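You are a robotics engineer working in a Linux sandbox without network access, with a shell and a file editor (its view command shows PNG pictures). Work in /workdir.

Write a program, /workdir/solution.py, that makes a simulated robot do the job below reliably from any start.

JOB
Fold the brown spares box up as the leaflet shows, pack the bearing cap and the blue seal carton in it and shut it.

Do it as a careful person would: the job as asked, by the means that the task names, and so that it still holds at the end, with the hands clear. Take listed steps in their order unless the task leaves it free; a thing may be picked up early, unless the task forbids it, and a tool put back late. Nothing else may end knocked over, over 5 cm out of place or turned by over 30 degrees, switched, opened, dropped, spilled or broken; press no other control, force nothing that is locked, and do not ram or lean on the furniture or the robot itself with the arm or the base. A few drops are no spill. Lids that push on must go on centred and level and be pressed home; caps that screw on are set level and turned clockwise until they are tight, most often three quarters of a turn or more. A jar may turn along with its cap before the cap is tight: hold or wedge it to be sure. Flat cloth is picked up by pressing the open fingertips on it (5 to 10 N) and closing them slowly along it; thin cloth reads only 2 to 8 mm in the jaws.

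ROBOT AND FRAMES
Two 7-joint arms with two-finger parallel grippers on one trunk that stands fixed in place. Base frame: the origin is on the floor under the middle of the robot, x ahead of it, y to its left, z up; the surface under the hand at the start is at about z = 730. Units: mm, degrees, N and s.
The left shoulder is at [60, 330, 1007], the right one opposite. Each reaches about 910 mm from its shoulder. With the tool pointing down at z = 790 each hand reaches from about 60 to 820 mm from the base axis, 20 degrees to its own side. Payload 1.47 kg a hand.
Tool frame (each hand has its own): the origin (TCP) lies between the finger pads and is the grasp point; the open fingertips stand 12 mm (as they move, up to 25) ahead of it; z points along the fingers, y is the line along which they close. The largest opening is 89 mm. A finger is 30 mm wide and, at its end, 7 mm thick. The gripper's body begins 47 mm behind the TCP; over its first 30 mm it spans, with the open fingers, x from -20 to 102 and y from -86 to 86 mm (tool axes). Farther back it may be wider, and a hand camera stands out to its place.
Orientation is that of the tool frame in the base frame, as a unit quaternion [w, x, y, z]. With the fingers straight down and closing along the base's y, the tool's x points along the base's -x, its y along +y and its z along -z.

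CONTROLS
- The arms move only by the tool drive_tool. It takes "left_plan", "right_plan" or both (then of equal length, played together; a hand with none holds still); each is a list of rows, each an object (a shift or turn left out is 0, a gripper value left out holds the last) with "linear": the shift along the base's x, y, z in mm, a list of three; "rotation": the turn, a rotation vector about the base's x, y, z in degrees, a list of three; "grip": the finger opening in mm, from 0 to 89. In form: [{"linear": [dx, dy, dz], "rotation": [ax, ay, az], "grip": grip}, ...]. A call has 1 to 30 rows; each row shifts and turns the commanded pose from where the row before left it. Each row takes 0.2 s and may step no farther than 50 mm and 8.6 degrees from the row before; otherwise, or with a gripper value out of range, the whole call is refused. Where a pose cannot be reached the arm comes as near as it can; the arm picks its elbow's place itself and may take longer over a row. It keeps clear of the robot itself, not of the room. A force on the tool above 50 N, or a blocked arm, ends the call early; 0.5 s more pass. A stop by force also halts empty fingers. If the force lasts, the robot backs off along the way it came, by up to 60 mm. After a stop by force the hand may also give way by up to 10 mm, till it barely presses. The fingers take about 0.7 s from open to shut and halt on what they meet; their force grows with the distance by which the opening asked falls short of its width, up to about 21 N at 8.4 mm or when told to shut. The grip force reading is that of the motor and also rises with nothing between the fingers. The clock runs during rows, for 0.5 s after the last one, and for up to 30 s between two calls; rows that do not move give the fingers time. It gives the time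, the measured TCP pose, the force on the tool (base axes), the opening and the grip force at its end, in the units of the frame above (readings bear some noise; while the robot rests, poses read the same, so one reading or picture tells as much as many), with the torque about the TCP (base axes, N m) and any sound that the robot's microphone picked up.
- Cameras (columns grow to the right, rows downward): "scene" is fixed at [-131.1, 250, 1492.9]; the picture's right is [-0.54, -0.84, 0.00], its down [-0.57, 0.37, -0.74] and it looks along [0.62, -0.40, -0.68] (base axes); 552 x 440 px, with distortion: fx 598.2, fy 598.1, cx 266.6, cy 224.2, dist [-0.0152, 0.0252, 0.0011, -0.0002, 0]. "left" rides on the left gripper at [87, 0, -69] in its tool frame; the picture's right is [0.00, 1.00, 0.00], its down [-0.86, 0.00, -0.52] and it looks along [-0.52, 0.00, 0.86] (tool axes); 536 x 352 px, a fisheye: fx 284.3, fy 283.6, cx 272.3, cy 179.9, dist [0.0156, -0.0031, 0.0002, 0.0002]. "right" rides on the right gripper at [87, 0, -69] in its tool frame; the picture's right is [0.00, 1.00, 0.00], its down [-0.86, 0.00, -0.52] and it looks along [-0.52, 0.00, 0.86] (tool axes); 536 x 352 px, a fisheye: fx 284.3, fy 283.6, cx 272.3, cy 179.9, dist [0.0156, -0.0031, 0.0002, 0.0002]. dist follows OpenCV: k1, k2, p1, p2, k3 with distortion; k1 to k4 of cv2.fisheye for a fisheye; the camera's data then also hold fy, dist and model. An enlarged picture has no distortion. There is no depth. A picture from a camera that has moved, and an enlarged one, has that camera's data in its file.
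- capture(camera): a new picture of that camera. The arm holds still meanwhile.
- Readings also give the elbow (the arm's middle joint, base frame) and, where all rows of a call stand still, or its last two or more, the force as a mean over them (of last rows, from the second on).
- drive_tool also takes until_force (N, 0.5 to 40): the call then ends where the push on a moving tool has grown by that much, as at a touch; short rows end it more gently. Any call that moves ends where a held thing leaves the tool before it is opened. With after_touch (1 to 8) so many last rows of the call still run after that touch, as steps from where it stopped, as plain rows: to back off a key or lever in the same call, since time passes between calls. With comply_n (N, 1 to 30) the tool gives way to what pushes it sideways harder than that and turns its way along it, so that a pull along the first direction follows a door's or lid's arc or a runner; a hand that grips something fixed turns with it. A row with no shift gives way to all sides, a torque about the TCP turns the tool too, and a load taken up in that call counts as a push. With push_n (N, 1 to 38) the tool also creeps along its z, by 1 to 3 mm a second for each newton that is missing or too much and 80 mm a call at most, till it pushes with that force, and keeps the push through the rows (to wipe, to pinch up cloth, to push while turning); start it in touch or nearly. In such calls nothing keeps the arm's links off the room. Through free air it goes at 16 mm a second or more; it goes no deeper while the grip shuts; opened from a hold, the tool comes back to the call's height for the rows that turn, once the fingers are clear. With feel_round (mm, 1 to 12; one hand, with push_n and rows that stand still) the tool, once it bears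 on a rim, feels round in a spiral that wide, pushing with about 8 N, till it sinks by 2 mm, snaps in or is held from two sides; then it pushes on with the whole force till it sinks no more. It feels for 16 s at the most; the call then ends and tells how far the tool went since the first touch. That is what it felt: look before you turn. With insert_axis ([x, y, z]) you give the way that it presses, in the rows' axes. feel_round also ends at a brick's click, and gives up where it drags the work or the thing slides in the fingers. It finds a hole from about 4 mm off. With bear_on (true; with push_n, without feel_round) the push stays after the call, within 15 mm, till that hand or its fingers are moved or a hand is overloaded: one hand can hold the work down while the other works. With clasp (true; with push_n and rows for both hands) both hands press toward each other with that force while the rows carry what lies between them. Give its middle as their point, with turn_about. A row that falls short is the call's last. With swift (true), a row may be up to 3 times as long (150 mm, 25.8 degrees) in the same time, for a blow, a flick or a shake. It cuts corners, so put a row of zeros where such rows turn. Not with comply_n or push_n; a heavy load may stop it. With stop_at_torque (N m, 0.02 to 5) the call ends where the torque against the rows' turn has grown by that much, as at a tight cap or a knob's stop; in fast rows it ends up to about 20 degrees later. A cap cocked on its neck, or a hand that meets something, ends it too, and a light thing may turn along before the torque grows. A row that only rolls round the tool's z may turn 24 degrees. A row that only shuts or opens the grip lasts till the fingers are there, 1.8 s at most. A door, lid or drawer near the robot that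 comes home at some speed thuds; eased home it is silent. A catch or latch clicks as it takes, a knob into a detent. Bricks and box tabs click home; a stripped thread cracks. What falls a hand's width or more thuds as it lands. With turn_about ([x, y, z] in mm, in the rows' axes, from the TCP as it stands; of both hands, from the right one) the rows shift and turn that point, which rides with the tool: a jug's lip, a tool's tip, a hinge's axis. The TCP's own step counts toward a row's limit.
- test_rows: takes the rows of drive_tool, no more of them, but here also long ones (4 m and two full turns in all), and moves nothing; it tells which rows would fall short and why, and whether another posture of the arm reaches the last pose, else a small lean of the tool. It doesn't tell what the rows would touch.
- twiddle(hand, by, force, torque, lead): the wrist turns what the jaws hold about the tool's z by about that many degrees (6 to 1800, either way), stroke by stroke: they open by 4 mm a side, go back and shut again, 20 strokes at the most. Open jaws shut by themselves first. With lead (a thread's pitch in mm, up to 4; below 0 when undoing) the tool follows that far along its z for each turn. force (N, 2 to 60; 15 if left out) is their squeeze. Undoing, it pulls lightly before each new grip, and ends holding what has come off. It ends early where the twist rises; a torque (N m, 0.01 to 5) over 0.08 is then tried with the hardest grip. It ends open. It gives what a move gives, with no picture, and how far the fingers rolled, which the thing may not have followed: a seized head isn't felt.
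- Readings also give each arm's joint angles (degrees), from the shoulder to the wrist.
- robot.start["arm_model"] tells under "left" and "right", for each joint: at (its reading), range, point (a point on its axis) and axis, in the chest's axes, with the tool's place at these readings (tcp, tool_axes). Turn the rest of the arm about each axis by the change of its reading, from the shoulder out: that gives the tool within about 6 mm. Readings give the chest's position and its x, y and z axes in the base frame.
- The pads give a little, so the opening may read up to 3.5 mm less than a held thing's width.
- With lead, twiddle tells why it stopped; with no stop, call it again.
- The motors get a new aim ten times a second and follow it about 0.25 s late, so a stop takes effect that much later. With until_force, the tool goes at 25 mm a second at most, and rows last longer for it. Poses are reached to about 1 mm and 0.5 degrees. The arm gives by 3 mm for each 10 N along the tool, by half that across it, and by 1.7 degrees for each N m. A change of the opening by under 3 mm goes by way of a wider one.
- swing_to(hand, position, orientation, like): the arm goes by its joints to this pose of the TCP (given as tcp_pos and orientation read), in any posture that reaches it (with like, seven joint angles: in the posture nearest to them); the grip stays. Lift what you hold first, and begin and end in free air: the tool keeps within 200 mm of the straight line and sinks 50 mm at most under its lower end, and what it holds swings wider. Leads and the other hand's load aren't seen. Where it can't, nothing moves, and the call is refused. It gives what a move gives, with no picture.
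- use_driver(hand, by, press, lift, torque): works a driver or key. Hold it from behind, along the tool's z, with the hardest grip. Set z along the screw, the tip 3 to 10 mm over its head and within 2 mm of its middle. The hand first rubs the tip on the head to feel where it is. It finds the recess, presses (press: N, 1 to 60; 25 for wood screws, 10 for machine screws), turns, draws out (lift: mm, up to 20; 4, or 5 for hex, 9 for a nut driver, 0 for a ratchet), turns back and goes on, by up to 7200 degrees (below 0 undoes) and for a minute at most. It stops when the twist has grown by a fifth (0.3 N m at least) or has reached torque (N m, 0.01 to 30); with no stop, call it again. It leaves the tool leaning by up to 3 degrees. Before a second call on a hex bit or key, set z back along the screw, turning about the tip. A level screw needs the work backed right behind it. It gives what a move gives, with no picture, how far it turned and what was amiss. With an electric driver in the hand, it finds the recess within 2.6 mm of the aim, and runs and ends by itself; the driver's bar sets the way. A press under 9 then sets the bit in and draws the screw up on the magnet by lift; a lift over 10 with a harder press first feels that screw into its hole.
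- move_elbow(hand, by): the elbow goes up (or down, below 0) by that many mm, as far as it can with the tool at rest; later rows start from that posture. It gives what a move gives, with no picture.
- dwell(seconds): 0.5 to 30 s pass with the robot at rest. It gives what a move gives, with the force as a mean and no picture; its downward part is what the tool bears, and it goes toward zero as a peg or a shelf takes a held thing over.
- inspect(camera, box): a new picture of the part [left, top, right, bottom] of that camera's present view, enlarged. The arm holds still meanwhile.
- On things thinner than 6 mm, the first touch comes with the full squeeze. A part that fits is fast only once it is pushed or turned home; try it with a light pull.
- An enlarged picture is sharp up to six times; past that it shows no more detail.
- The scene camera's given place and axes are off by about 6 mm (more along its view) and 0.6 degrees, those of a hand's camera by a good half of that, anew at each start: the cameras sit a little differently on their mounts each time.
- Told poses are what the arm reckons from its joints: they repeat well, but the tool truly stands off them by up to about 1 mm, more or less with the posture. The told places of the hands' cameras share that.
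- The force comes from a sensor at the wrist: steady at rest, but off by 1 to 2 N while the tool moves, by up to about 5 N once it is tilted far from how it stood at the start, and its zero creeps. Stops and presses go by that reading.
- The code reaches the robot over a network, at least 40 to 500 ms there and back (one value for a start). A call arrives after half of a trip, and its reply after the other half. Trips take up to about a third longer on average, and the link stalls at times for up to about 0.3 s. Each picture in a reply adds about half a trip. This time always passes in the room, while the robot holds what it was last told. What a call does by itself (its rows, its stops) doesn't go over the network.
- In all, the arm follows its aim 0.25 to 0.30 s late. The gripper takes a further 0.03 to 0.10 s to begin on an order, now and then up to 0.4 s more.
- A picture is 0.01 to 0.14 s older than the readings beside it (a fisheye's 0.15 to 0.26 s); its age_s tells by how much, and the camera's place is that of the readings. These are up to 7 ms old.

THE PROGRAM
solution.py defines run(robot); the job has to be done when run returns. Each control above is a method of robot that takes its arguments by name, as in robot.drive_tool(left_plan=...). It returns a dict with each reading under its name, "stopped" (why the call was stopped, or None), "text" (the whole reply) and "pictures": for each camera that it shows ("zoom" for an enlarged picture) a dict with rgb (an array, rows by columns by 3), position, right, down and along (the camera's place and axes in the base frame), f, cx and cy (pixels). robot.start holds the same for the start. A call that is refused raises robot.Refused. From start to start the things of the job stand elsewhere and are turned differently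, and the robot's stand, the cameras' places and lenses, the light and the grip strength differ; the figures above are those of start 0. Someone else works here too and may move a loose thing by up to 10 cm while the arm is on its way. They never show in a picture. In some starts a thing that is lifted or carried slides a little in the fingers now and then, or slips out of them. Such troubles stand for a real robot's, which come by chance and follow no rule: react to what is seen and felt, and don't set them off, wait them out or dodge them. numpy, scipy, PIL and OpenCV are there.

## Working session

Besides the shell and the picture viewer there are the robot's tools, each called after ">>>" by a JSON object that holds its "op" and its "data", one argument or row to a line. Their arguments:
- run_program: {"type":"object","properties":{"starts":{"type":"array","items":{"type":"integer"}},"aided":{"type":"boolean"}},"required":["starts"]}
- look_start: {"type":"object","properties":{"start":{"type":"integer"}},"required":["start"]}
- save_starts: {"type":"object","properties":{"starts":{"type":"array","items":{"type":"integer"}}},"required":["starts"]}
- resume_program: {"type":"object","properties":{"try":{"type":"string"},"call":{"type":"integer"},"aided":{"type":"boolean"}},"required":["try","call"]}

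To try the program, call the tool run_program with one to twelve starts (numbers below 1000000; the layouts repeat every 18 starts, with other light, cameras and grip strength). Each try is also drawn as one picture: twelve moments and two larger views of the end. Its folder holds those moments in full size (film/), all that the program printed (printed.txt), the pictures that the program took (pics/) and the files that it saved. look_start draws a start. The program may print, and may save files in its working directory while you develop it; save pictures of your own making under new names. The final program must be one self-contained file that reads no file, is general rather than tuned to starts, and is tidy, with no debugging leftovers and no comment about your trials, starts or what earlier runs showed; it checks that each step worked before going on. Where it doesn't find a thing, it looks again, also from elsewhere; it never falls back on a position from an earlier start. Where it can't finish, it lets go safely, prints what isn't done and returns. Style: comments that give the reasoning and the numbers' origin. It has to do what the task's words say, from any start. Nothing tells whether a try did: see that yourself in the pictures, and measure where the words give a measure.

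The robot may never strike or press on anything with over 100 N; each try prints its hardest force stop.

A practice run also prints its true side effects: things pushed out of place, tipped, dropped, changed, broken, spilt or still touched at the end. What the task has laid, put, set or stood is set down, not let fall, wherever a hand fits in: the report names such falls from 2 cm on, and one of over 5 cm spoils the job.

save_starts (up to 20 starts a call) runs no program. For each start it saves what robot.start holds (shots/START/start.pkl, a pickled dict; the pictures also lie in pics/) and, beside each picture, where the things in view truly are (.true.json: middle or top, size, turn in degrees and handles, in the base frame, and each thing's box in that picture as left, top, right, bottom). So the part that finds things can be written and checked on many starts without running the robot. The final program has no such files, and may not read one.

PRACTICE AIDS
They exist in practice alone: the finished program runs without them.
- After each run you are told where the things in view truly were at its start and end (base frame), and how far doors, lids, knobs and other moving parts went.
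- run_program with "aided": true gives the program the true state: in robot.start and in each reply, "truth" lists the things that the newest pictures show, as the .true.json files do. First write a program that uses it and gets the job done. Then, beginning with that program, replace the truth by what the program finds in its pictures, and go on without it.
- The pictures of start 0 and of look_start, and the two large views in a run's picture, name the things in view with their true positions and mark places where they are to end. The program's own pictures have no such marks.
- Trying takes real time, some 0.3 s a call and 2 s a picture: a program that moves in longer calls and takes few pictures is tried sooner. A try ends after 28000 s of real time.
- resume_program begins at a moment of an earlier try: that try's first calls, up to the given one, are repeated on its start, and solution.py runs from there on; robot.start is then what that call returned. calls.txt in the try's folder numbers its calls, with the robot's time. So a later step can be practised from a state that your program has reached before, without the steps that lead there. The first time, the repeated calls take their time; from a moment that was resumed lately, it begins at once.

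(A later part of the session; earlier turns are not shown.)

View /workdir/start0/pics/000_scene.png

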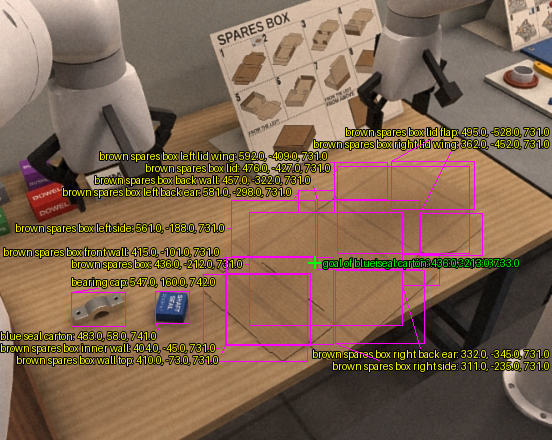

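```bash
cd /workdir && for r in 030 031 033 034 035 036 038; do d=$(ls -d runs/${r}_*); echo "=== $d"; cut -c1-170 $d/log.txt | grep -v "^swing" | head -70; done; ls runs/038_start9 runs/038_start9/film runs/038_start9/pics
```

```text
=== runs/030_start9
scoop left side 1 20
top 3.4 table 0.6 True
31 edge r[-50.6 29.9 0.8] F[-1.1 -0.2 0. ] g75.1 o[ 2 -1 30]||[101 0] 171
32 pre r[-49.9 30.2 2.4] F[-7.4 -1. 0.4] g76.8 o[ 1 -1 29]|Ls=3|[102 0] 171
dz -3.0
38 lift r[-38.9 63.6 29.4] F[-4.7 2.4 -1.4] g76.3 o[ 3 1 28]|Ls=34|[104 0] 170
43 th162 r[35.7 59.9 33. ] F[-4.2 1.6 10.6] g77.7 o[ 2 1 28]|Ls=143 LF=-17 LB=-17|[104 0] 170
52 off r[-23.4 60.7 126.5] F[-0.2 0.3 0.5] g74.5 o[ 3 1 28]|Ls=83 LF=-10 LB=-10|[104 0] 170
scoop right side 1 20
top 3.6 table -0.4 False
64 level r[-57.8 -30.3 1. ] F[ 0.1 -0.2 0. ] g74.8 o[-3 -1 28]|Ls=83 LF=-10 LB=-10|[101 0] 170
66 edge r[-50.6 -31.1 1.6] F[-0.7 -0.1 0.8] g74.8 o[-3 -1 28]|Ls=83 LF=-10 LB=-10|[101 0] 170
67 pre r[-50.5 -31.1 0.3] F[-9.1 -3.4 6.4] g77.7 o[-2 -1 27]|Ls=83 LF=-10 LB=-10|[101 0] 170
dz 1.8
72 lift r[-34.8 -61. 31.8] F[-0.3 0.4 -0.1] g74.8 o[-2 -1 27]|Ls=83 LF=-10 LB=-10|[101 0] 170
top 3.6 table -0.0 True
78 edge r[-55.3 -30.2 0.4] F[ 0.6 -0.7 1.3] g74.8 o[-2 -1 28]|Ls=83 LF=-10 LB=-10|[101 0] 170
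80 edge r[-50.4 -30.5 0.9] F[-0.6 -0.1 0. ] g74.8 o[-2 -1 28]|Ls=83 LF=-10 LB=-10|[101 0] 170
82 pre r[-50.2 -30.5 -0.2] F[-10. -1.4 4.3] g77.7 o[-2 -1 27]|Ls=83 LF=-10 LB=-10|[101 0] 170
dz 0.4
87 lift r[-38.6 -62.6 28.5] F[-7.3 -2.9 -0.8] g76.3 o[ 2 -1 27]|Ls=83 Rs=32 LF=-10 LB=-10|[106 0] 171
92 th162 r[ 40.6 -59.9 30.4] F[-5.3 -3.3 15.3] g78.3 o[ 2 0 27]|Ls=83 Rs=148 LF=-10 RF=-29 LB=-10 RB=-29|[106 0] 171
101 off r[-23.5 -60.5 125.9] F[0.1 0.3 0.1] g74.5 o[ 1 0 28]|Ls=83 Rs=87 LF=-10 RF=-24 LB=-10 RB=-24|[106 0] 171
107 ear r[-75.6 -64.4 12.7] F[ 0.5 -0.5 0.7] g0.0 o[ 0 0 28]|Ls=83 Rs=83 LF=-10 RF=-24 LB=-10 RB=152|[0 0] 171
112 off r[ -70. -104.5 99.2] F[ 0.1 -0.1 0.4] g0.0 o[ 1 0 28]|Ls=83 Rs=81 LF=-10 RF=-24 LB=-10 RB=86|[0 0] 171
120 ear r[ 76.4 -63.8 13. ] F[-0.6 -0.6 1. ] g0.0 o[ 0 0 28]|Ls=78 Rs=81 LF=-10 RF=-24 LB=151 RB=86|[0 0] 171
125 off r[ 70. -104.1 99.3] F[-0.1 0.3 0.4] g0.0 o[ 0 0 29]|Ls=78 Rs=81 LF=-10 RF=-24 LB=85 RB=86|[0 0] 171
138 hold r[ 0.2 -34.7 2.2] F[-9.5 -6.7 28. ] g0.0 o[0 0 0]|Ls=78 Rs=81 LF=-10 RF=-24 LB=85 RB=85|[-5 3] 171
140 hold r[ 0.3 -34.6 2.2] F[-3.5 0.1 29.2] g0.0 o[0 0 0]|Ls=78 Rs=81 LF=-10 RF=-24 LB=85 RB=85|[-5 3] 171
142 hold r[ 0.4 -34.6 2.1] F[-1.9 0.4 29.9] g0.0 o[0 0 0]|Ls=78 Rs=81 LF=-10 RF=-24 LB=85 RB=85|[-5 3] 171
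  STOP stopped in row 8 (left hand): the force on the tool passed its limit at 50 N (the readings are from 
  STOP stopped in row 2 (left hand): the force on the tool passed its limit at 55 N (the readings are from 
146 ear l[-117.5 121.3 40.9] F[-0.9 2.5 5.7] g0.0 o[-2 0 1]|Ls=78 Rs=88 LF=-10 RF=-8 LB=85 RB=85 fw=1 bw=-1|[2 0] 172
  STOP stopped in row 3 (left hand): the force on the tool passed its limit at 50 N (the readings are from 
150 off l[-92.4 95.1 41. ] F[-0.7 -0. 1.3] g0.0 o[-1 0 0]|Ls=78 Rs=92 LF=-10 RF=10 LB=85 RB=85 fw=1 bw=-1|[ 21 -16] 177
158 ear l[76.1 64.2 12.3] F[-0.4 -0.2 -0.1] g0.0 o[-1 1 1]|Ls=66 Rs=87 LF=-10 RF=3 LB=85 RB=85 fw=1|[22 -5] 173
164 off l[ 70. 104.2 99.4] F[-0.1 0.2 -0.3] g0.0 o[-1 1 0]|Ls=66 Rs=87 LF=-10 RF=3 LB=85 RB=85 fw=1|[22 -5] 173
168 upr l[112.4 60.6 36.7] F[-0.3 -0.1 0. ] g0.0 o[-1 0 0]|Ls=78 Rs=87 LF=-10 RF=3 LB=85 RB=85|[-13 -2] 175
170 off l[135.6 61. 98.6] F[-0.1 0.3 -0.4] g0.0 o[-1 0 0]|Ls=78 Rs=87 LF=-10 RF=3 LB=85 RB=85|[-13 -2] 175
175 upr l[-111.6 60.9 36. ] F[-0.3 -0. -0.1] g0.0 o[-1 0 0]|Ls=78 Rs=87 LF=-10 RF=3 LB=85 RB=85|[6 0] 174
178 off l[-135.1 60.9 99.1] F[-0.1 -0.2 -0.6] g0.0 o[-1 0 0]|Ls=78 Rs=87 LF=-10 RF=3 LB=85 RB=85|[6 0] 174
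scoop inner wall 1 20
top 3.4 table 0.5 True
192 edge l[-43.5 -15.5 0.6] F[-0.4 -0.3 -0.3] g74.8 o[ 0 -1 1]|Ls=78 Rs=87 LF=-10 RF=3 LB=85 RB=85|[150 0] 174
193 pre l[-35.9 -15.2 0.3] F[-1.2 0.1 2.1] g75.1 o[ 0 -1 0]|Ls=78 Rs=87 LF=-10 RF=3 LB=85 RB=85|[157 1] 174
dz 0.0
202 lift l[-5.7 15.7 60.4] F[ 0.5 0.1 -0.5] g74.8 o[ 0 -1 0]|Ls=78 Rs=87 LF=-10 RF=3 LB=85 RB=85|[159 0] 174
top 3.4 table 0.7 True
209 edge l[-36.6 -15.1 0.4] F[ 0.1 -0.4 -0.3] g74.8 o[ 0 -1 1]|Ls=78 Rs=87 LF=-10 RF=3 LB=85 RB=85|[159 0] 174
210 pre l[-28.3 -15.4 0.7] F[-0. -0.7 1.3] g74.8 o[ 0 -1 1]|Ls=78 Rs=87 LF=-10 RF=3 LB=85 RB=85|[165 0] 174
dz -0.5
220 lift l[ 0.6 15.7 60.5] F[ 0.1 0.2 -0.5] g74.8 o[ 0 -1 0]|Ls=78 Rs=87 LF=-10 RF=3 LB=85 RB=85|[166 0] 174
top 3.4 table 0.6 True
226 edge l[-29.5 -15.2 0.3] F[ 0. -0.1 0. ] g74.8 o[ 0 -1 1]|Ls=78 Rs=87 LF=-10 RF=3 LB=85 RB=85|[166 0] 174
227 pre l[-21.8 -15.3 0.2] F[-1.3 -0. 2. ] g75.1 o[ 0 -1 1]|Ls=78 Rs=87 LF=-10 RF=3 LB=85 RB=85|[171 0] 174
dz 0.1
237 lift l[ 7.9 14.7 59.5] F[ 0.2 0. -0.3] g74.8 o[ 0 -1 1]|Ls=78 Rs=87 LF=-10 RF=3 LB=85 RB=85|[174 -1] 174
241 up l[84.6 18. 92.5] F[-8.1 1.6 2.4] g73.7 o[ 8 -3 -2]|Ls=78 Rs=87 LF=-10 RF=3 LB=85 RB=85|[174 -1] 174
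244 off l[-0.3 14.8 75.1] F[ 0.7 0.1 -0.2] g74.8 o[-1 -1 1]|Ls=78 Rs=87 LF=-10 RF=3 LB=85 RB=85|[174 -1] 174
246 off l[ -1.3 14.6 135.5] F[ 0.5 0.1 -0.1] g74.8 o[ 0 -1 1]|Ls=78 Rs=87 LF=-10 RF=3 LB=85 RB=85|[174 -1] 174
248 roll l[ -0.4 190.5 52.8] F[ 0.2 0.2 -0.2] g55.7 o[-1 0 1]|Ls=78 Rs=87 LF=-10 RF=3 LB=85 RB=85|[0 0] 174
252 roll l[-0.2 81.6 89.1] F[-0.2 -0.2 -0.3] g55.7 o[-1 0 1]|Ls=78 Rs=87 LF=-10 RF=3 LB=85 RB=85|[0 0] 174
254 roll l[-0.5 60.7 80.8] F[ 0. -0.1 -0.1] g55.7 o[-1 1 1]|Ls=78 Rs=87 LF=-10 RF=3 LB=85 RB=85|[0 0] 174
256 roll l[-0.2 45. 66.5] F[ 0. -0.2 0. ] g55.7 o[-1 1 1]|Ls=78 Rs=87 LF=-10 RF=3 LB=85 RB=85|[0 0] 174
257 roll l[ 0.1 40.5 57.7] F[-0.2 -0.2 0. ] g55.7 o[-1 0 1]|Ls=78 Rs=87 LF=-10 RF=3 LB=85 RB=85|[0 0] 174
258 roll l[-0.5 41.4 39.7] F[-0.3 -0.3 0. ] g51.6 o[-1 0 1]|Ls=78 Rs=87 LF=-10 RF=3 LB=85 RB=85|[0 0] 174
260 roll l[ 0.4 51.6 23.9] F[0. 0. 0.1] g40.0 o[-1 0 1]|Ls=78 Rs=87 LF=-10 RF=3 LB=85 RB=85|[0 0] 174
261 roll l[-0. 64.7 21.5] F[ 0. -0.1 -0.3] g25.5 o[-1 1 1]|Ls=78 Rs=87 LF=-10 RF=3 LB=85 RB=85|[0 0] 174
262 roll l[-0.6 74.9 19.4] F[ 0.1 -0.2 -0.2] g13.9 o[-1 0 1]|Ls=78 Rs=87 LF=-10 RF=3 LB=85 RB=85|[0 0] 174
264 roll l[ 0.2 79. 20.4] F[ 0. -0.2 -0.2] g8.1 o[-1 0 1]|Ls=78 Rs=87 LF=-10 RF=3 LB=85 RB=85|[0 0] 174
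=== runs/031_start9
152 ear l[-75.8 63.4 13. ] F[0.8 0.3 0.2] g0.0 o[ 0 0 27]|Ls=78 Rs=80 LF=-10 RF=152 LB=85 RB=85|[0 0] 171
157 off l[-70. 104.5 98.7] F[ 0. -0.2 -0.5] g0.0 o[ 0 1 27]|Ls=78 Rs=80 LF=-9 RF=87 LB=85 RB=85|[0 0] 171
165 ear l[76. 64.1 13.3] F[-0.5 0.8 0.1] g0.0 o[-1 1 28]|Ls=79 Rs=80 LF=151 RF=87 LB=85 RB=85|[0 0] 171
170 off l[ 70.1 104.6 99. ] F[-0.4 0.4 -0.4] g0.0 o[-1 1 27]|Ls=78 Rs=80 LF=85 RF=87 LB=85 RB=85|[0 0] 171
174 upr l[114.6 60. 37.5] F[ 5.2 -0.9 -1.3] g0.0 o[-1 1 28]|Ls=92 Rs=80 LF=85 RF=87 LB=85 RB=85|[0 0] 171
177 off l[135.8 60.3 99.2] F[-0.2 0.3 -0.2] g0.0 o[-1 2 27]|Ls=84 Rs=80 LF=85 RF=87 LB=85 RB=85|[0 0] 172
182 upr l[-114.3 60.2 36.7] F[-6.6 -0.7 2.6] g0.0 o[-1 1 28]|Ls=84 Rs=92 LF=85 RF=87 LB=85 RB=85|[0 0] 171
185 off l[-135.1 60.6 99.5] F[-0.5 0.1 -0.5] g0.0 o[-1 1 28]|Ls=84 Rs=88 LF=85 RF=87 LB=85 RB=85|[0 0] 171
scoop inner wall 1 20
top 3.7 table 0.7 False
197 level l[-55.4 -14.8 0.6] F[ 0.2 -0.4 -0.2] g74.8 o[-1 -1 28]|Ls=84 Rs=88 LF=85 RF=87 LB=85 RB=85|[144 0] 171
199 edge l[-49.3 -15. 0.7] F[-1.2 0.3 -0.5] g74.8 o[-1 -1 28]|Ls=84 Rs=88 LF=85 RF=87 LB=85 RB=85|[144 0] 171
200 pre l[-48.9 -14.8 -0. ] F[-8.5 0.5 0.5] g76.8 o[-1 -1 28]|Ls=84 Rs=88 LF=85 RF=87 LB=85 RB=85|[144 0] 171
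dz 0.5
210 lift l[-14.7 16.5 61.3] F[-3.1 0.3 0.1] g75.7 o[ 1 -1 28]|Ls=84 Rs=88 LF=85 RF=87 LB=85 RB=85 fw=32 wt=12 iw=11|[145 0] 171
212 up l[65.3 16. 91.4] F[-8.6 -2. 0.9] g74.8 o[ 4 -1 27]|Ls=83 Rs=87 LF=91 RF=90 LB=85 RB=85 fw=90 wt=8 iw=6|[145 0] 171
215 off l[-21.4 16.1 75.7] F[ 0.2 0.3 -0.4] g74.8 o[ 1 -1 29]|Ls=83 Rs=87 LF=85 RF=87 LB=85 RB=85 fw=44 wt=1 iw=1|[145 0] 171
217 off l[-21.2 15.8 135.9] F[ 0. 0. -0.5] g74.8 o[ 1 -1 29]|Ls=83 Rs=87 LF=85 RF=87 LB=85 RB=85 fw=44 wt=1 iw=1|[145 0] 171
220 roll l[ -0.2 190.5 52.4] F[-0.2 0.2 -0.3] g55.7 o[-1 -1 29]|Ls=83 Rs=87 LF=85 RF=87 LB=85 RB=85 fw=44 wt=1 iw=1|[0 0] 171
224 roll l[ 0.2 81.7 88.4] F[ 0.7 2.3 -0.5] g55.7 o[-1 -1 29]|Ls=83 Rs=87 LF=91 RF=90 LB=85 RB=85 fw=90 wt=9 iw=8|[0 0] 171
225 roll l[ 0.2 60.5 82.4] F[-1.1 2.7 2.9] g56.8 o[-1 -1 29]|Ls=83 Rs=87 LF=92 RF=94 LB=85 RB=85 fw=91 wt=24 iw=13|[0 0] 171
227 roll l[ 1. 43.3 70.2] F[-0.7 0.7 4.9] g58.3 o[-1 -1 29]|Ls=83 Rs=87 LF=94 RF=94 LB=85 RB=85 fw=91 wt=42 iw=13|[0 0] 171
229 roll l[ 1.9 38.5 61.3] F[ 0.2 -0.1 5.1] g59.2 o[-1 -1 29]|Ls=83 Rs=87 LF=96 RF=94 LB=85 RB=85 fw=91 wt=50 iw=13|[0 0] 171
231 roll l[ 2.9 39.6 45.9] F[-0.9 2.3 9.7] g56.0 o[-1 -1 29]|Ls=84 Rs=87 LF=98 RF=93 LB=85 RB=85 fw=91 wt=64 iw=12|[0 0] 171
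232 roll l[ 3.5 47.9 31.3] F[-0.9 3.1 10.6] g46.7 o[-1 -1 28]|Ls=88 Rs=88 LF=98 RF=93 LB=85 RB=85 fw=90 wt=80 iw=9|[0 0] 171
233 roll l[ 3.5 61.1 25.4] F[2. 4.8 5.5] g35.1 o[-1 0 28]|Ls=87 Rs=88 LF=92 RF=90 LB=85 RB=85 fw=88 wt=76 iw=7|[0 0] 171
235 roll l[ 3.5 63. 24.7] F[ 2.8 -0.5 5.8] g33.9 o[-1 -1 29]|Ls=87 Rs=88 LF=93 RF=90 LB=85 RB=85 fw=88 wt=78 iw=8|[0 0] 171
236 roll l[ 3.4 63.1 24.7] F[ 2.8 -0.6 5.8] g33.9 o[-1 -1 29]|Ls=87 Rs=88 LF=93 RF=90 LB=85 RB=85 fw=88 wt=78 iw=8|[0 0] 171
242 roll l[ 3.3 64. 24.4] F[ 2.4 -0.6 5.8] g33.9 o[-1 -1 29]|Ls=87 Rs=88 LF=92 RF=89 LB=85 RB=85 fw=87 wt=80 iw=8|[0 0] 171
  STOP stopped in row 1 (left hand): the held thing left the tool; the commanded pose is now the measured o
245 off l[ 3.2 80.3 126.4] F[ 0.2 -0.4 -0.2] g35.7 o[-1 -1 29]|Ls=84 Rs=88 LF=85 RF=87 LB=85 RB=85 fw=52 wt=46 iw=2|[0 0] 171
=== runs/033_start9
213 roll l[-0.7 45.7 92.3] F[-0.6 1.5 0.2] g34.5 o[-1 -1 29]|Ls=83 Rs=87 LF=90 RF=90 LB=85 RB=85 fw=90 wt=6 iw=6|[0 0] 171
215 roll l[-0.3 27.4 70.7] F[-1.2 2. 3.6] g22.0 o[-1 -1 28]|Ls=83 Rs=87 LF=96 RF=99 LB=85 RB=85 fw=91 wt=52 iw=13|[0 0] 171
217 roll l[ 0.7 42.4 51.8] F[ 0.3 -1.1 3.5] g0.0 o[-1 -1 28]|Ls=88 Rs=88 LF=92 RF=90 LB=85 RB=85 fw=86 wt=86 iw=12|[0 0] 171
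218 roll l[ 2.8 44. 53.7] F[-2.1 10.6 10.5] g0.0 o[-1 -5 26]|Ls=88 Rs=88 LF=89 RF=89 LB=85 RB=85 fw=85 wt=88 iw=9|[0 0] 171
222 roll l[-0.3 38.8 49.9] F[-1. -1.4 2. ] g60.3 o[-1 -1 29]|Ls=89 Rs=89 LF=90 RF=89 LB=85 RB=85 fw=87 wt=90 iw=8|[0 0] 171
224 roll l[-0.5 39.8 50.4] F[-0.2 0.1 2. ] g60.3 o[-1 0 28]|Ls=89 Rs=89 LF=89 RF=89 LB=85 RB=85 fw=86 wt=90 iw=8|[0 0] 171
226 roll l[-0.3 39.5 38.4] F[ 0.3 -0.2 3.1] g52.5 o[-1 0 28]|Ls=90 Rs=90 LF=90 RF=90 LB=85 RB=85 fw=88 wt=97 iw=13|[0 0] 171
  STOP stopped in row 2 (left hand): the held thing left the tool; the commanded pose is now the measured o
228 roll l[ 0.5 48.3 26.5] F[ 1. -0.6 0.9] g41.2 o[-1 -1 28]|Ls=90 Rs=90 LF=90 RF=90 LB=85 RB=85 fw=88 wt=97 iw=32|[0 0] 171
230 roll l[ 0.5 61.3 21.7] F[ 1.8 -4.2 0.5] g28.1 o[-1 0 28]|Ls=90 Rs=90 LF=90 RF=90 LB=85 RB=85 fw=88 wt=97 iw=51|[0 0] 171
232 roll l[ 0.3 68.3 20.7] F[ 0.3 -4.9 1.1] g20.9 o[-1 0 28]|Ls=90 Rs=90 LF=90 RF=90 LB=85 RB=85 fw=89 wt=96 iw=63|[0 0] 171
234 roll l[ 0.3 68.8 20.7] F[ 2. -7.2 -0.2] g20.3 o[-1 0 29]|Ls=90 Rs=90 LF=90 RF=90 LB=85 RB=85 fw=89 wt=95 iw=65|[0 0] 171
235 roll l[ 0.3 69. 20.8] F[ 2.1 -7. -0.4] g20.3 o[-1 0 28]|Ls=90 Rs=90 LF=90 RF=90 LB=85 RB=85 fw=89 wt=95 iw=66|[0 0] 171
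239 off l[ -0.3 83.4 119.3] F[ 0. -0.1 -0.3] g29.9 o[-1 0 28]|Ls=84 Rs=88 LF=85 RF=87 LB=85 RB=85 fw=50 wt=56 iw=37|[0 0] 171
=== runs/034_start9
234 open l[-0.7 61.3 19.3] F[-1.2 -1.6 1.5] g30.4 o[-1 0 28]|Ls=90 Rs=90 LF=90 RF=90 LB=85 RB=85 fw=88 wt=96 iw=54|[0 0] 171
   grasp 0.8
236 down l[-0.3 56.9 7.8] F[ 1.2 -1.6 1.5] g34.8 o[-1 -1 28]|Ls=90 Rs=90 LF=90 RF=90 LB=85 RB=85 fw=89 wt=96 iw=56|[0 0] 171
   grasp 1.6
237 g26 l[-1.1 63.1 6.4] F[ 0.5 -4.7 -0.9] g26.7 o[-1 0 28]|Ls=90 Rs=90 LF=90 RF=90 LB=85 RB=85 fw=89 wt=97 iw=63|[0 0] 171
   grasp 2.5
239 g20 l[-0.9 65.3 6.8] F[ 0.4 -7.9 -0.3] g24.1 o[-1 0 28]|Ls=89 Rs=90 LF=90 RF=90 LB=85 RB=85 fw=89 wt=90 iw=72|[0 0] 171
   grasp 10.2
241 g14 l[-0.9 71.3 7.4] F[ 0.4 -8.2 -0.3] g18.0 o[-1 1 28]|Ls=89 Rs=90 LF=90 RF=90 LB=85 RB=85 fw=89 wt=77 iw=93|[0 0] 171
   grasp 11.2
242 g8 l[-1.1 78.8 7.6] F[ 0.1 -6.9 0.9] g10.7 o[-1 1 28]|Ls=89 Rs=90 LF=90 RF=90 LB=85 RB=85 fw=90 wt=70 iw=108|[0 0] 171
   grasp 11.8
243 g0 l[-0.9 80.4 7.3] F[ 0.2 -6.1 1.2] g9.6 o[-1 1 28]|Ls=89 Rs=90 LF=90 RF=90 LB=85 RB=85 fw=90 wt=71 iw=109|[0 1] 171
   grasp 17.9
244 up l[-0.9 80.5 7.3] F[ 0.7 -5.9 -1.3] g9.3 o[-1 2 27]|Ls=89 Rs=90 LF=90 RF=90 LB=85 RB=85 fw=90 wt=71 iw=109|[0 1] 171
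   grasp 19.0
245 up l[-0.9 80.6 7.3] F[ 1.9 -6.5 -4.9] g9.3 o[-1 1 28]|Ls=89 Rs=90 LF=90 RF=90 LB=85 RB=85 fw=90 wt=71 iw=109|[0 1] 171
   grasp 19.0
246 up l[-1.7 80.8 8.1] F[ 3. -7.1 -9.2] g9.6 o[-1 2 28]|Ls=89 Rs=90 LF=90 RF=90 LB=85 RB=85 fw=90 wt=71 iw=109|[0 1] 172
   grasp 18.3
248 in l[-2. 80.9 8.5] F[ 2.6 -2.3 -8.7] g9.6 o[-1 2 29]|Ls=89 Rs=90 LF=90 RF=90 LB=85 RB=85 fw=90 wt=72 iw=109|[0 1] 172
   grasp 18.5
249 in l[-1.9 80.8 8.2] F[-0.3 5.1 -7.4] g9.3 o[-1 2 28]|Ls=89 Rs=90 LF=90 RF=90 LB=85 RB=85 fw=90 wt=72 iw=109|[0 1] 172
   grasp 18.6
250 in l[-1.7 79.7 7.7] F[-0.7 9.5 -7. ] g9.3 o[-1 0 29]|Ls=89 Rs=90 LF=90 RF=90 LB=85 RB=85 fw=90 wt=72 iw=108|[0 0] 172
   grasp 18.5
251 out l[-1.8 79.4 7.6] F[-0.2 4.1 -7.6] g9.3 o[-1 0 29]|Ls=89 Rs=90 LF=90 RF=90 LB=85 RB=85 fw=90 wt=72 iw=108|[0 0] 172
   grasp 18.6
252 out l[-1.7 79.4 8.9] F[-2.4 -1. -9. ] g9.6 o[-2 0 30]|Ls=89 Rs=90 LF=90 RF=90 LB=85 RB=85 fw=90 wt=72 iw=108 bw=1|[0 0] 172
   grasp 19.1
253 out l[-1.2 79.7 10.4] F[ -0.7 -6. -10.4] g9.6 o[-1 0 30]|Ls=89 Rs=90 LF=90 RF=90 LB=85 RB=85 fw=90 wt=72 iw=108 bw=1|[0 0] 171
   grasp 18.6
254 out l[-0.8 81.4 10.4] F[ -0.1 -9.6 -10.5] g9.6 o[-1 3 28]|Ls=89 Rs=90 LF=90 RF=90 LB=85 RB=85 fw=90 wt=72 iw=109 bw=1|[0 2] 171
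   grasp 18.9
255 out l[-0.8 84. 10.6] F[ 0.2 -12.6 -10.9] g9.3 o[ 0 6 27]|Ls=89 Rs=90 LF=90 RF=90 LB=85 RB=85 fw=90 wt=72 iw=109 bw=1|[0 4] 171
   grasp 18.8
256 out l[-1. 86.1 10.6] F[ -0. -15.1 -10.8] g9.6 o[ 0 10 26]|Ls=89 Rs=90 LF=90 RF=90 LB=85 RB=85 fw=90 wt=72 iw=109 bw=1|[0 7] 171
   grasp 19.0
259 off l[ -0.2 88.6 113.7] F[-0.1 -0.3 -0.2] g29.6 o[-1 8 27]|Ls=89 Rs=90 LF=90 RF=90 LB=85 RB=85 fw=90 wt=76 iw=103|[-1 7] 171
=== runs/035_start9
274 hold l[ 1.8 -151.6 1.9] F[-8.4 6.8 28.1] g0.0 o[0 0 1]|Ls=89 Rs=90 LF=90 LB=85 RB=85 fw=90 wt=77 iw=102|[ 1 -2] 171
276 hold l[ 1.7 -151.7 1.9] F[-1.7 -0.5 28.9] g0.0 o[0 0 1]|Ls=89 Rs=90 LF=90 LB=85 RB=85 fw=90 wt=77 iw=102|[ 1 -2] 171
scoop lid flap 1 20
top 3.5 table 0.4 True
287 edge r[-42.4 15.3 0.9] F[-1.4 -0.6 0.6] g75.7 o[ 0 2 29]|Ls=89 Rs=89 LF=90 LB=85 RB=85 fw=90 wt=78 iw=101|[301 0] 171
288 pre r[-41.9 15.2 -0.4] F[-10.1 1. 6. ] g77.7 o[ 0 2 29]|Ls=89 Rs=89 LF=90 LB=85 RB=85 fw=90 wt=78 iw=101|[301 0] 171
dz 1.5
293 lift r[-32.2 -16.2 26.1] F[-6.4 1.3 1. ] g76.3 o[ 2 1 28]|Ls=89 Rs=89 LF=90 LB=85 RB=85 fw=90 wt=78 iw=101 fl=36|[303 1] 171
297 th176 r[ 40. -16.4 22.6] F[-1.4 2.1 8.2] g25.2 o[ 2 1 28]|Ls=89 Rs=89 LF=90 LB=85 RB=85 fw=90 wt=78 iw=101 fl=172|[303 1] 171
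302 off r[-20.9 -15.9 127.6] F[0.5 0.7 0.5] g24.9 o[ 2 2 28]|Ls=89 Rs=89 LF=90 LB=85 RB=85 fw=90 wt=78 iw=101 fl=90|[303 1] 171
scoop left lid wing 1 20
top 3.7 table 0.8 True
314 edge r[-42.9 -2. 1.5] F[-2. 0.4 1.1] g75.1 o[ 2 -2 28]|Ls=89 Rs=89 LF=90 LB=85 RB=85 fw=90 wt=78 iw=101 Lw=1 fl=90|[ 97 -232] 171
315 pre r[-42.2 -2.3 1.4] F[-8.7 2.2 0.4] g76.3 o[ 2 -2 28]|Ls=89 Rs=89 LF=90 LB=85 RB=85 fw=90 wt=78 iw=101 Lw=2 fl=90|[ 97 -232] 171
dz -1.8
321 lift r[-33.7 29. 26.5] F[-6.4 2. -0.2] g76.3 o[ 2 -1 28]|Ls=89 Rs=89 LF=90 LB=85 RB=85 fw=90 wt=78 iw=101 Lw=36 fl=89|[ 96 -232] 171
324 th162 r[35.8 26.3 31.3] F[-2.6 -0.6 3.5] g25.2 o[ 2 -1 28]|Ls=89 Rs=89 LF=90 LB=85 RB=85 fw=90 wt=78 iw=101 Lw=157 fl=89|[ 96 -232] 171
329 off r[-22. 27.5 127.5] F[-0.1 0.5 0.6] g24.9 o[ 2 -1 28]|Ls=89 Rs=89 LF=90 LB=85 RB=85 fw=90 wt=78 iw=101 Lw=81 fl=89|[ 96 -232] 171
scoop right lid wing 1 20
top 3.9 table 0.1 False
339 level r[-49.6 2.4 1.4] F[ 0.4 -0. 0.9] g74.8 o[-2 1 28]|Ls=89 Rs=89 LF=90 LB=85 RB=85 fw=90 wt=78 iw=101 Lw=81 fl=89|[ 97 232] 171
341 edge r[-41.7 2.3 2.7] F[-0.1 -1.3 4.4] g75.1 o[-2 1 28]|Ls=89 Rs=89 LF=90 LB=85 RB=85 fw=90 wt=78 iw=101 Lw=81 fl=89|[ 97 232] 171
342 pre r[-39.4 2.1 1.3] F[-8.1 -3.7 14.3] g78.3 o[-2 1 28]|Ls=89 Rs=89 LF=90 LB=85 RB=85 fw=90 wt=78 iw=101 Lw=81 fl=89|[ 97 232] 171
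dz 3.4
348 lift r[-28.6 -27.8 27.7] F[-0.1 0.7 0.7] g75.1 o[-2 1 28]|Ls=89 Rs=89 LF=90 LB=85 RB=85 fw=90 wt=78 iw=101 Lw=81 fl=89|[ 97 231] 171
top 3.9 table -0.8 False
354 level r[-46.8 3. 1.8] F[0.3 0.1 0.8] g75.1 o[-2 1 28]|Ls=89 Rs=89 LF=90 LB=85 RB=85 fw=90 wt=78 iw=101 Lw=81 fl=89|[ 97 231] 171
356 edge r[-42.5 2. 1.8] F[-0.4 0. 1. ] g75.7 o[-2 1 28]|Ls=89 Rs=89 LF=90 LB=85 RB=85 fw=90 wt=78 iw=101 Lw=81 fl=89|[ 97 231] 171
356 pre r[-41.4 1.8 0.6] F[-9.8 -0.5 3.7] g78.0 o[-1 0 27]|Ls=89 Rs=89 LF=90 LB=85 RB=85 fw=90 wt=78 iw=101 Lw=81 fl=89|[ 97 232] 171
dz 0.6
362 lift r[-27.3 -30. 24.1] F[-0.5 0.5 1. ] g75.1 o[-1 0 27]|Ls=89 Rs=89 LF=90 LB=85 RB=85 fw=90 wt=78 iw=101 Lw=81 fl=89|[ 97 232] 171
   !! right hand out of reach, approached as far as the arm can row 1 (row 1: joint 3, 5 at its end (1 is at the shoulder); short by 4.0 mm and 5.0 degrees)
top 3.9 table -5.2 False
366 level r[-31.3 0.2 0.9] F[ 0.2 -0.6 2.6] g76.3 o[-1 1 27]|Ls=89 Rs=89 LF=90 LB=85 RB=85 fw=90 wt=78 iw=101 Lw=81 fl=89|[ 97 231] 171
368 edge r[-30.4 0.7 1.8] F[-0.2 0.8 2.8] g76.3 o[-1 0 28]|Ls=89 Rs=89 LF=90 LB=85 RB=85 fw=90 wt=78 iw=101 Lw=81 fl=89|[ 97 231] 171
369 pre r[-25.8 1.3 0.3] F[-0.8 -2.2 4.6] g76.3 o[-1 1 28]|Ls=89 Rs=89 LF=90 LB=85 RB=85 fw=90 wt=78 iw=101 Lw=81 fl=89|[ 97 231] 171
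dz 1.2
   !! right hand out of reach, approached as far as the arm can row 3 (row 3: joint 3, 5 at its end (1 is at the shoulder); short by 2.0 mm and 5.0 degrees)
371 lift r[-27.2 -27.6 7.7] F[ 0.3 -0. 3. ] g76.0 o[-1 1 27]|Ls=89 Rs=89 LF=90 LB=85 RB=85 fw=90 wt=78 iw=101 Lw=81 fl=89|[ 97 231] 171
  STOP stopped in row 4 (right hand): the arm was blocked; the commanded pose is now the measured one
372 th162 r[-16.2 -28.5 18.6] F[-0. 0.1 0.8] g57.7 o[-1 0 1]|Ls=89 Rs=89 LF=90 LB=85 RB=85 fw=90 wt=78 iw=101 Lw=81 fl=89|[ 99 234] 171
   !! right hand out of reach, approached as far as the arm can row 2 (row 2: joint 3, 5 at its end (1 is at the shoulder); short by 13.0 mm and 4.0 degrees)
376 off r[ 27.2 -29.3 113.3] F[-0.2 -0.2 0.8] g24.4 o[0 0 2]|Ls=89 Rs=89 LF=90 LB=85 RB=85 fw=90 wt=78 iw=101 Lw=81 fl=89|[ 99 234] 171
=== runs/036_start9
339 grip l[-0.9 82. 20.4] F[-0. 0.2 -0.3] g9.6 o[0 0 1]|Ls=89 Rs=89 LF=90 RF=90 LB=85 RB=85 fw=90 wt=79 iw=102 Lw=81 fl=89|[-4 -2] 171
342 drag l[ 24.2 182.5 20.5] F[-0.2 -0. -0.6] g9.6 o[ 0 -1 1]|Ls=89 Rs=89 LF=90 RF=90 LB=85 RB=85 fw=90 wt=79 iw=102 Lw=81 fl=89|[21 98] 171
353 hold l[ 2.5 -151.1 2. ] F[-10.4 5.2 28.1] g0.0 o[0 0 1]|Ls=89 Rs=89 LF=90 RF=90 LB=85 RB=85 fw=90 wt=79 iw=100 Lw=81 fl=89|[ 2 -2] 171
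355 hold l[ 2.4 -151. 1.9] F[-1.2 -0.3 29.5] g0.0 o[0 0 1]|Ls=89 Rs=89 LF=90 RF=90 LB=85 RB=85 fw=90 wt=79 iw=100 Lw=81 fl=89|[ 2 -2] 171
scoop right lid wing 1 20
top 3.6 table 0.6 True
366 edge r[-44. 2.4 0.6] F[ 0.1 -0.1 1. ] g74.8 o[ 0 -1 28]|Ls=89 Rs=89 LF=90 RF=90 LB=85 RB=85 fw=90 wt=79 iw=100 Lw=81 fl=89|[ 97 232] 171
367 pre r[-42.4 2.5 -0.4] F[-8.6 0.3 5. ] g77.7 o[ 0 -1 27]|Ls=89 Rs=89 LF=90 RF=90 LB=85 RB=85 fw=90 wt=79 iw=100 Lw=81 fl=89|[ 97 232] 171
dz 1.2
374 lift r[-33.1 -29.3 24.3] F[-6.1 -1.6 -1.7] g76.3 o[ 1 0 28]|Ls=89 Rs=89 LF=90 RF=90 LB=85 RB=85 fw=90 wt=79 iw=100 Lw=81 Rw=32 fl=89|[ 96 232] 172
378 th162 r[ 36.4 -27.9 30.4] F[-0.6 -0.4 4.4] g25.2 o[ 1 -1 28]|Ls=89 Rs=89 LF=90 RF=90 LB=85 RB=85 fw=90 wt=79 iw=100 Lw=81 Rw=158 fl=89|[ 96 232] 172
383 off r[-23.9 -28.4 127.2] F[-0. 0.3 0.6] g24.9 o[ 2 -1 27]|Ls=89 Rs=89 LF=90 RF=90 LB=85 RB=85 fw=90 wt=79 iw=100 Lw=81 Rw=81 fl=89|[ 96 232] 172
393 hold l[ 0.8 29.8 2.2] F[-11. 3.1 28.4] g0.0 o[0 0 1]|Ls=89 Rs=89 LF=90 RF=90 LB=85 RB=85 fw=90 wt=79 iw=100 Lw=81 Rw=81 fl=89|[-6 3] 171
395 hold l[ 0.8 29.8 2.2] F[-0.3 -1.6 27.9] g0.0 o[0 0 1]|Ls=89 Rs=89 LF=90 RF=90 LB=85 RB=85 fw=90 wt=79 iw=100 Lw=81 Rw=81 fl=89|[-6 3] 171
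=== runs/038_start9
403 pinch r[ -0.2 -300.2 15.6] F[-2.3 1.2 0.7] g2.9 o[ 0 -2 28]|Ls=89 Rs=89 LB=85 RB=85 fw=90 wt=79 iw=100 Lw=81 Rw=81 fl=90|[0 0] 171
406 lift r[ -0.1 -208.7 180. ] F[-0.4 -4. 4.2] g3.2 o[ 0 -2 27]|Ls=89 Rs=89 LB=85 RB=85 fw=90 wt=79 iw=100 bw=41 lid=14 Lw=81 Rw=81 fl=74|[0 0] 171
407 lower r[ 0.9 -280.3 95.1] F[ 1.7 -3.6 2.2] g3.2 o[ 0 -1 28]|Ls=89 Rs=89 LB=85 RB=85 fw=90 wt=79 iw=100 bw=20 lid=3 Lw=81 Rw=81 fl=84|[0 0] 172
410 off r[ -0.4 -269.1 165.3] F[ 0.4 -0.4 0.8] g44.7 o[ 0 -1 27]|Ls=89 Rs=89 LB=85 RB=85 fw=90 wt=79 iw=100 bw=10 lid=-1 Lw=81 Rw=81 fl=84|[0 0] 172
414 under r[ 0.6 -293.9 7.4] F[-0.9 -1.9 1. ] g0.0 o[ 0 -2 27]|Ls=89 Rs=89 LB=85 RB=85 fw=90 wt=79 iw=100 bw=10 lid=-1 Lw=81 Rw=81 fl=87|[0 0] 172
416 up r[ 0.1 -215. 154.9] F[-1.5 -0.2 0. ] g0.0 o[ 0 -1 27]|Ls=89 Rs=89 LB=86 RB=86 fw=90 wt=79 iw=100 bw=46 lid=11 Lw=81 Rw=81 fl=88|[0 0] 172
418 up r[ 0.5 -99.9 190.7] F[-0.2 -0.4 0.6] g0.0 o[ 0 -1 27]|Ls=89 Rs=89 LB=89 RB=89 fw=90 wt=79 iw=100 bw=82 lid=10 Lw=81 Rw=81 fl=88|[0 0] 172
420 over r[ 0.7 -8.9 163. ] F[-0.6 -0.7 1.2] g0.0 o[ 0 -1 28]|Ls=89 Rs=89 LB=90 RB=90 fw=90 wt=79 iw=100 bw=90 lid=36 Lw=81 Rw=81 fl=88|[0 0] 172
423 rest r[ 1.8 -191.5 142.4] F[-0.6 -2.5 6.3] g0.0 o[ 0 -1 28]|Ls=89 Rs=89 LB=85 RB=86 fw=90 wt=79 iw=100 bw=43 lid=25 Lw=81 Rw=81 fl=88|[0 0] 172
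430 horn l[ 0.4 74.1 58.1] F[ 0. -0.1 0. ] g0.0 o[-1 0 1]|Ls=89 Rs=89 LB=86 RB=86 fw=90 wt=79 iw=100 bw=46 lid=16 Lw=81 Rw=81 fl=88|[0 0] 172
432 hold l[ 1. 74.3 57.7] F[-3.6 0.5 11.8] g0.0 o[0 0 1]|Ls=89 Rs=89 LB=86 RB=86 fw=90 wt=79 iw=100 bw=46 lid=15 Lw=81 Rw=81 fl=88|[0 0] 172
434 hold l[ 1. 74.3 57.6] F[-0.3 -0.7 11.7] g0.0 o[0 0 1]|Ls=89 Rs=89 LB=86 RB=86 fw=90 wt=80 iw=99 bw=46 lid=15 Lw=81 Rw=81 fl=88|[0 0] 172
437 shut r[ 0.3 -14.5 142.7] F[ 0.1 -0.6 2.1] g0.0 o[ 0 0 12]|Ls=89 Rs=89 LB=90 RB=90 fw=90 wt=80 iw=99 bw=90 lid=40 Lw=81 Rw=81 fl=88|[0 0] 172
438 shut r[ -0.1 -6.7 128.8] F[-1.3 -0.8 2.1] g0.0 o[ 0 0 12]|Ls=89 Rs=89 LB=90 RB=90 fw=90 wt=80 iw=99 bw=90 lid=47 Lw=85 Rw=85 fl=88|[0 0] 172
439 shut r[ 0.8 1.2 118.3] F[-0.1 -0.8 1.9] g0.0 o[-1 0 12]|Ls=89 Rs=89 LB=90 RB=90 fw=90 wt=80 iw=99 bw=90 lid=54 Lw=87 Rw=87 fl=88|[0 0] 172
440 shut r[ 0.6 8.8 106.8] F[ 0.6 -0.7 2. ] g0.0 o[ 0 0 12]|Ls=89 Rs=89 LB=90 RB=90 fw=90 wt=80 iw=99 bw=90 lid=61 Lw=87 Rw=87 fl=88|[0 0] 172
441 shut r[ 0.1 14.2 96.9] F[-1. -2.1 2.8] g0.0 o[-1 1 11]|Ls=89 Rs=89 LB=90 RB=90 fw=90 wt=80 iw=99 bw=90 lid=67 Lw=87 Rw=87 fl=92|[0 0] 172
442 shut r[ 0.5 18. 85.5] F[-0.8 -1.2 2.3] g0.0 o[ 0 1 11]|Ls=89 Rs=89 LB=90 RB=90 fw=90 wt=80 iw=99 bw=90 lid=73 Lw=87 Rw=87 fl=103|[0 0] 172
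443 shut r[ 0.6 21.1 75.3] F[0.2 0.3 2.7] g0.0 o[ 0 1 11]|Ls=89 Rs=89 LB=90 RB=90 fw=90 wt=80 iw=99 bw=90 lid=78 Lw=87 Rw=87 fl=103|[0 0] 172
449 home r[ 0.8 22.7 66.7] F[0.5 0.4 2.4] g0.0 o[0 0 0]|Ls=89 Rs=89 LB=90 RB=90 fw=90 wt=80 iw=99 bw=90 lid=83 Lw=88 Rw=88 fl=95|[0 0] 172
450 home r[ 0.5 23.1 61.1] F[0. 1.2 2.6] g0.0 o[0 0 0]|Ls=89 Rs=89 LB=90 RB=90 fw=90 wt=80 iw=99 bw=90 lid=86 Lw=88 Rw=88 fl=94|[0 0] 172
451 home r[ 0.3 23.3 55.5] F[0. 1.4 2.6] g0.0 o[0 0 0]|Ls=89 Rs=89 LB=90 RB=90 fw=90 wt=80 iw=99 bw=90 lid=89 Lw=88 Rw=88 fl=91|[0 0] 172
452 home r[ 0.2 23.4 52.2] F[-0.4 0.8 3.3] g0.0 o[0 0 0]|Ls=89 Rs=89 LB=90 RB=90 fw=90 wt=80 iw=99 bw=90 lid=90 Lw=88 Rw=88 fl=90|[0 0] 172
r_width: 0.0
right_grasp_force: 17.4
right_joint angles: [46.0, 33.8, 1.0, 100.1, 8.2, 38.1, 48.9]
right_elbow: [202.9, -180.9, 1221.2]
right joints allow a turn about the tool's z of: [150.0, -260.0]
chest position: [-0.1, 0.1, 1007.1]
chest axes: [[1.0, 0.0, 0.0], [0.0, 1.0, 0.0], [0.0, 0.0, 1.0]]
458 off r[ 0.5 -11.4 131.8] F[-0.4 0.4 0.8] g0.0 o[0 0 0]|Ls=89 Rs=89 LB=90 RB=90 fw=90 wt=80 iw=99 bw=90 lid=91 Lw=88 Rw=88 fl=90|[0 0] 172
465 end r[ 0.9 -70.7 212. ] F[-0.3 0.3 0.7] g0.0 o[ 0 0 -1]|Ls=89 Rs=89 LB=90 RB=90 fw=90 wt=80 iw=99 bw=90 lid=91 Lw=88 Rw=88 fl=90|[0 0] 172
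runs/038_start9:
calls.txt
film
film.png
log.txt
pics
printed.txt
solution.py

runs/038_start9/film:
00_395s.png
01_396s.png
02_396s.png
03_396s.png
04_418s.png
05_423s.png
06_423s.png
07_434s.png
08_443s.png
09_465s.png
10_465s.png
11_466s.png

runs/038_start9/pics:
267_scene.json
267_scene.png
268_scene.json
268_scene.png
282_scene.json
282_scene.png
289_scene.json
289_scene.png
297_scene.json
297_scene.png
298_left.json
298_left.png
310_scene.json
310_scene.png
```

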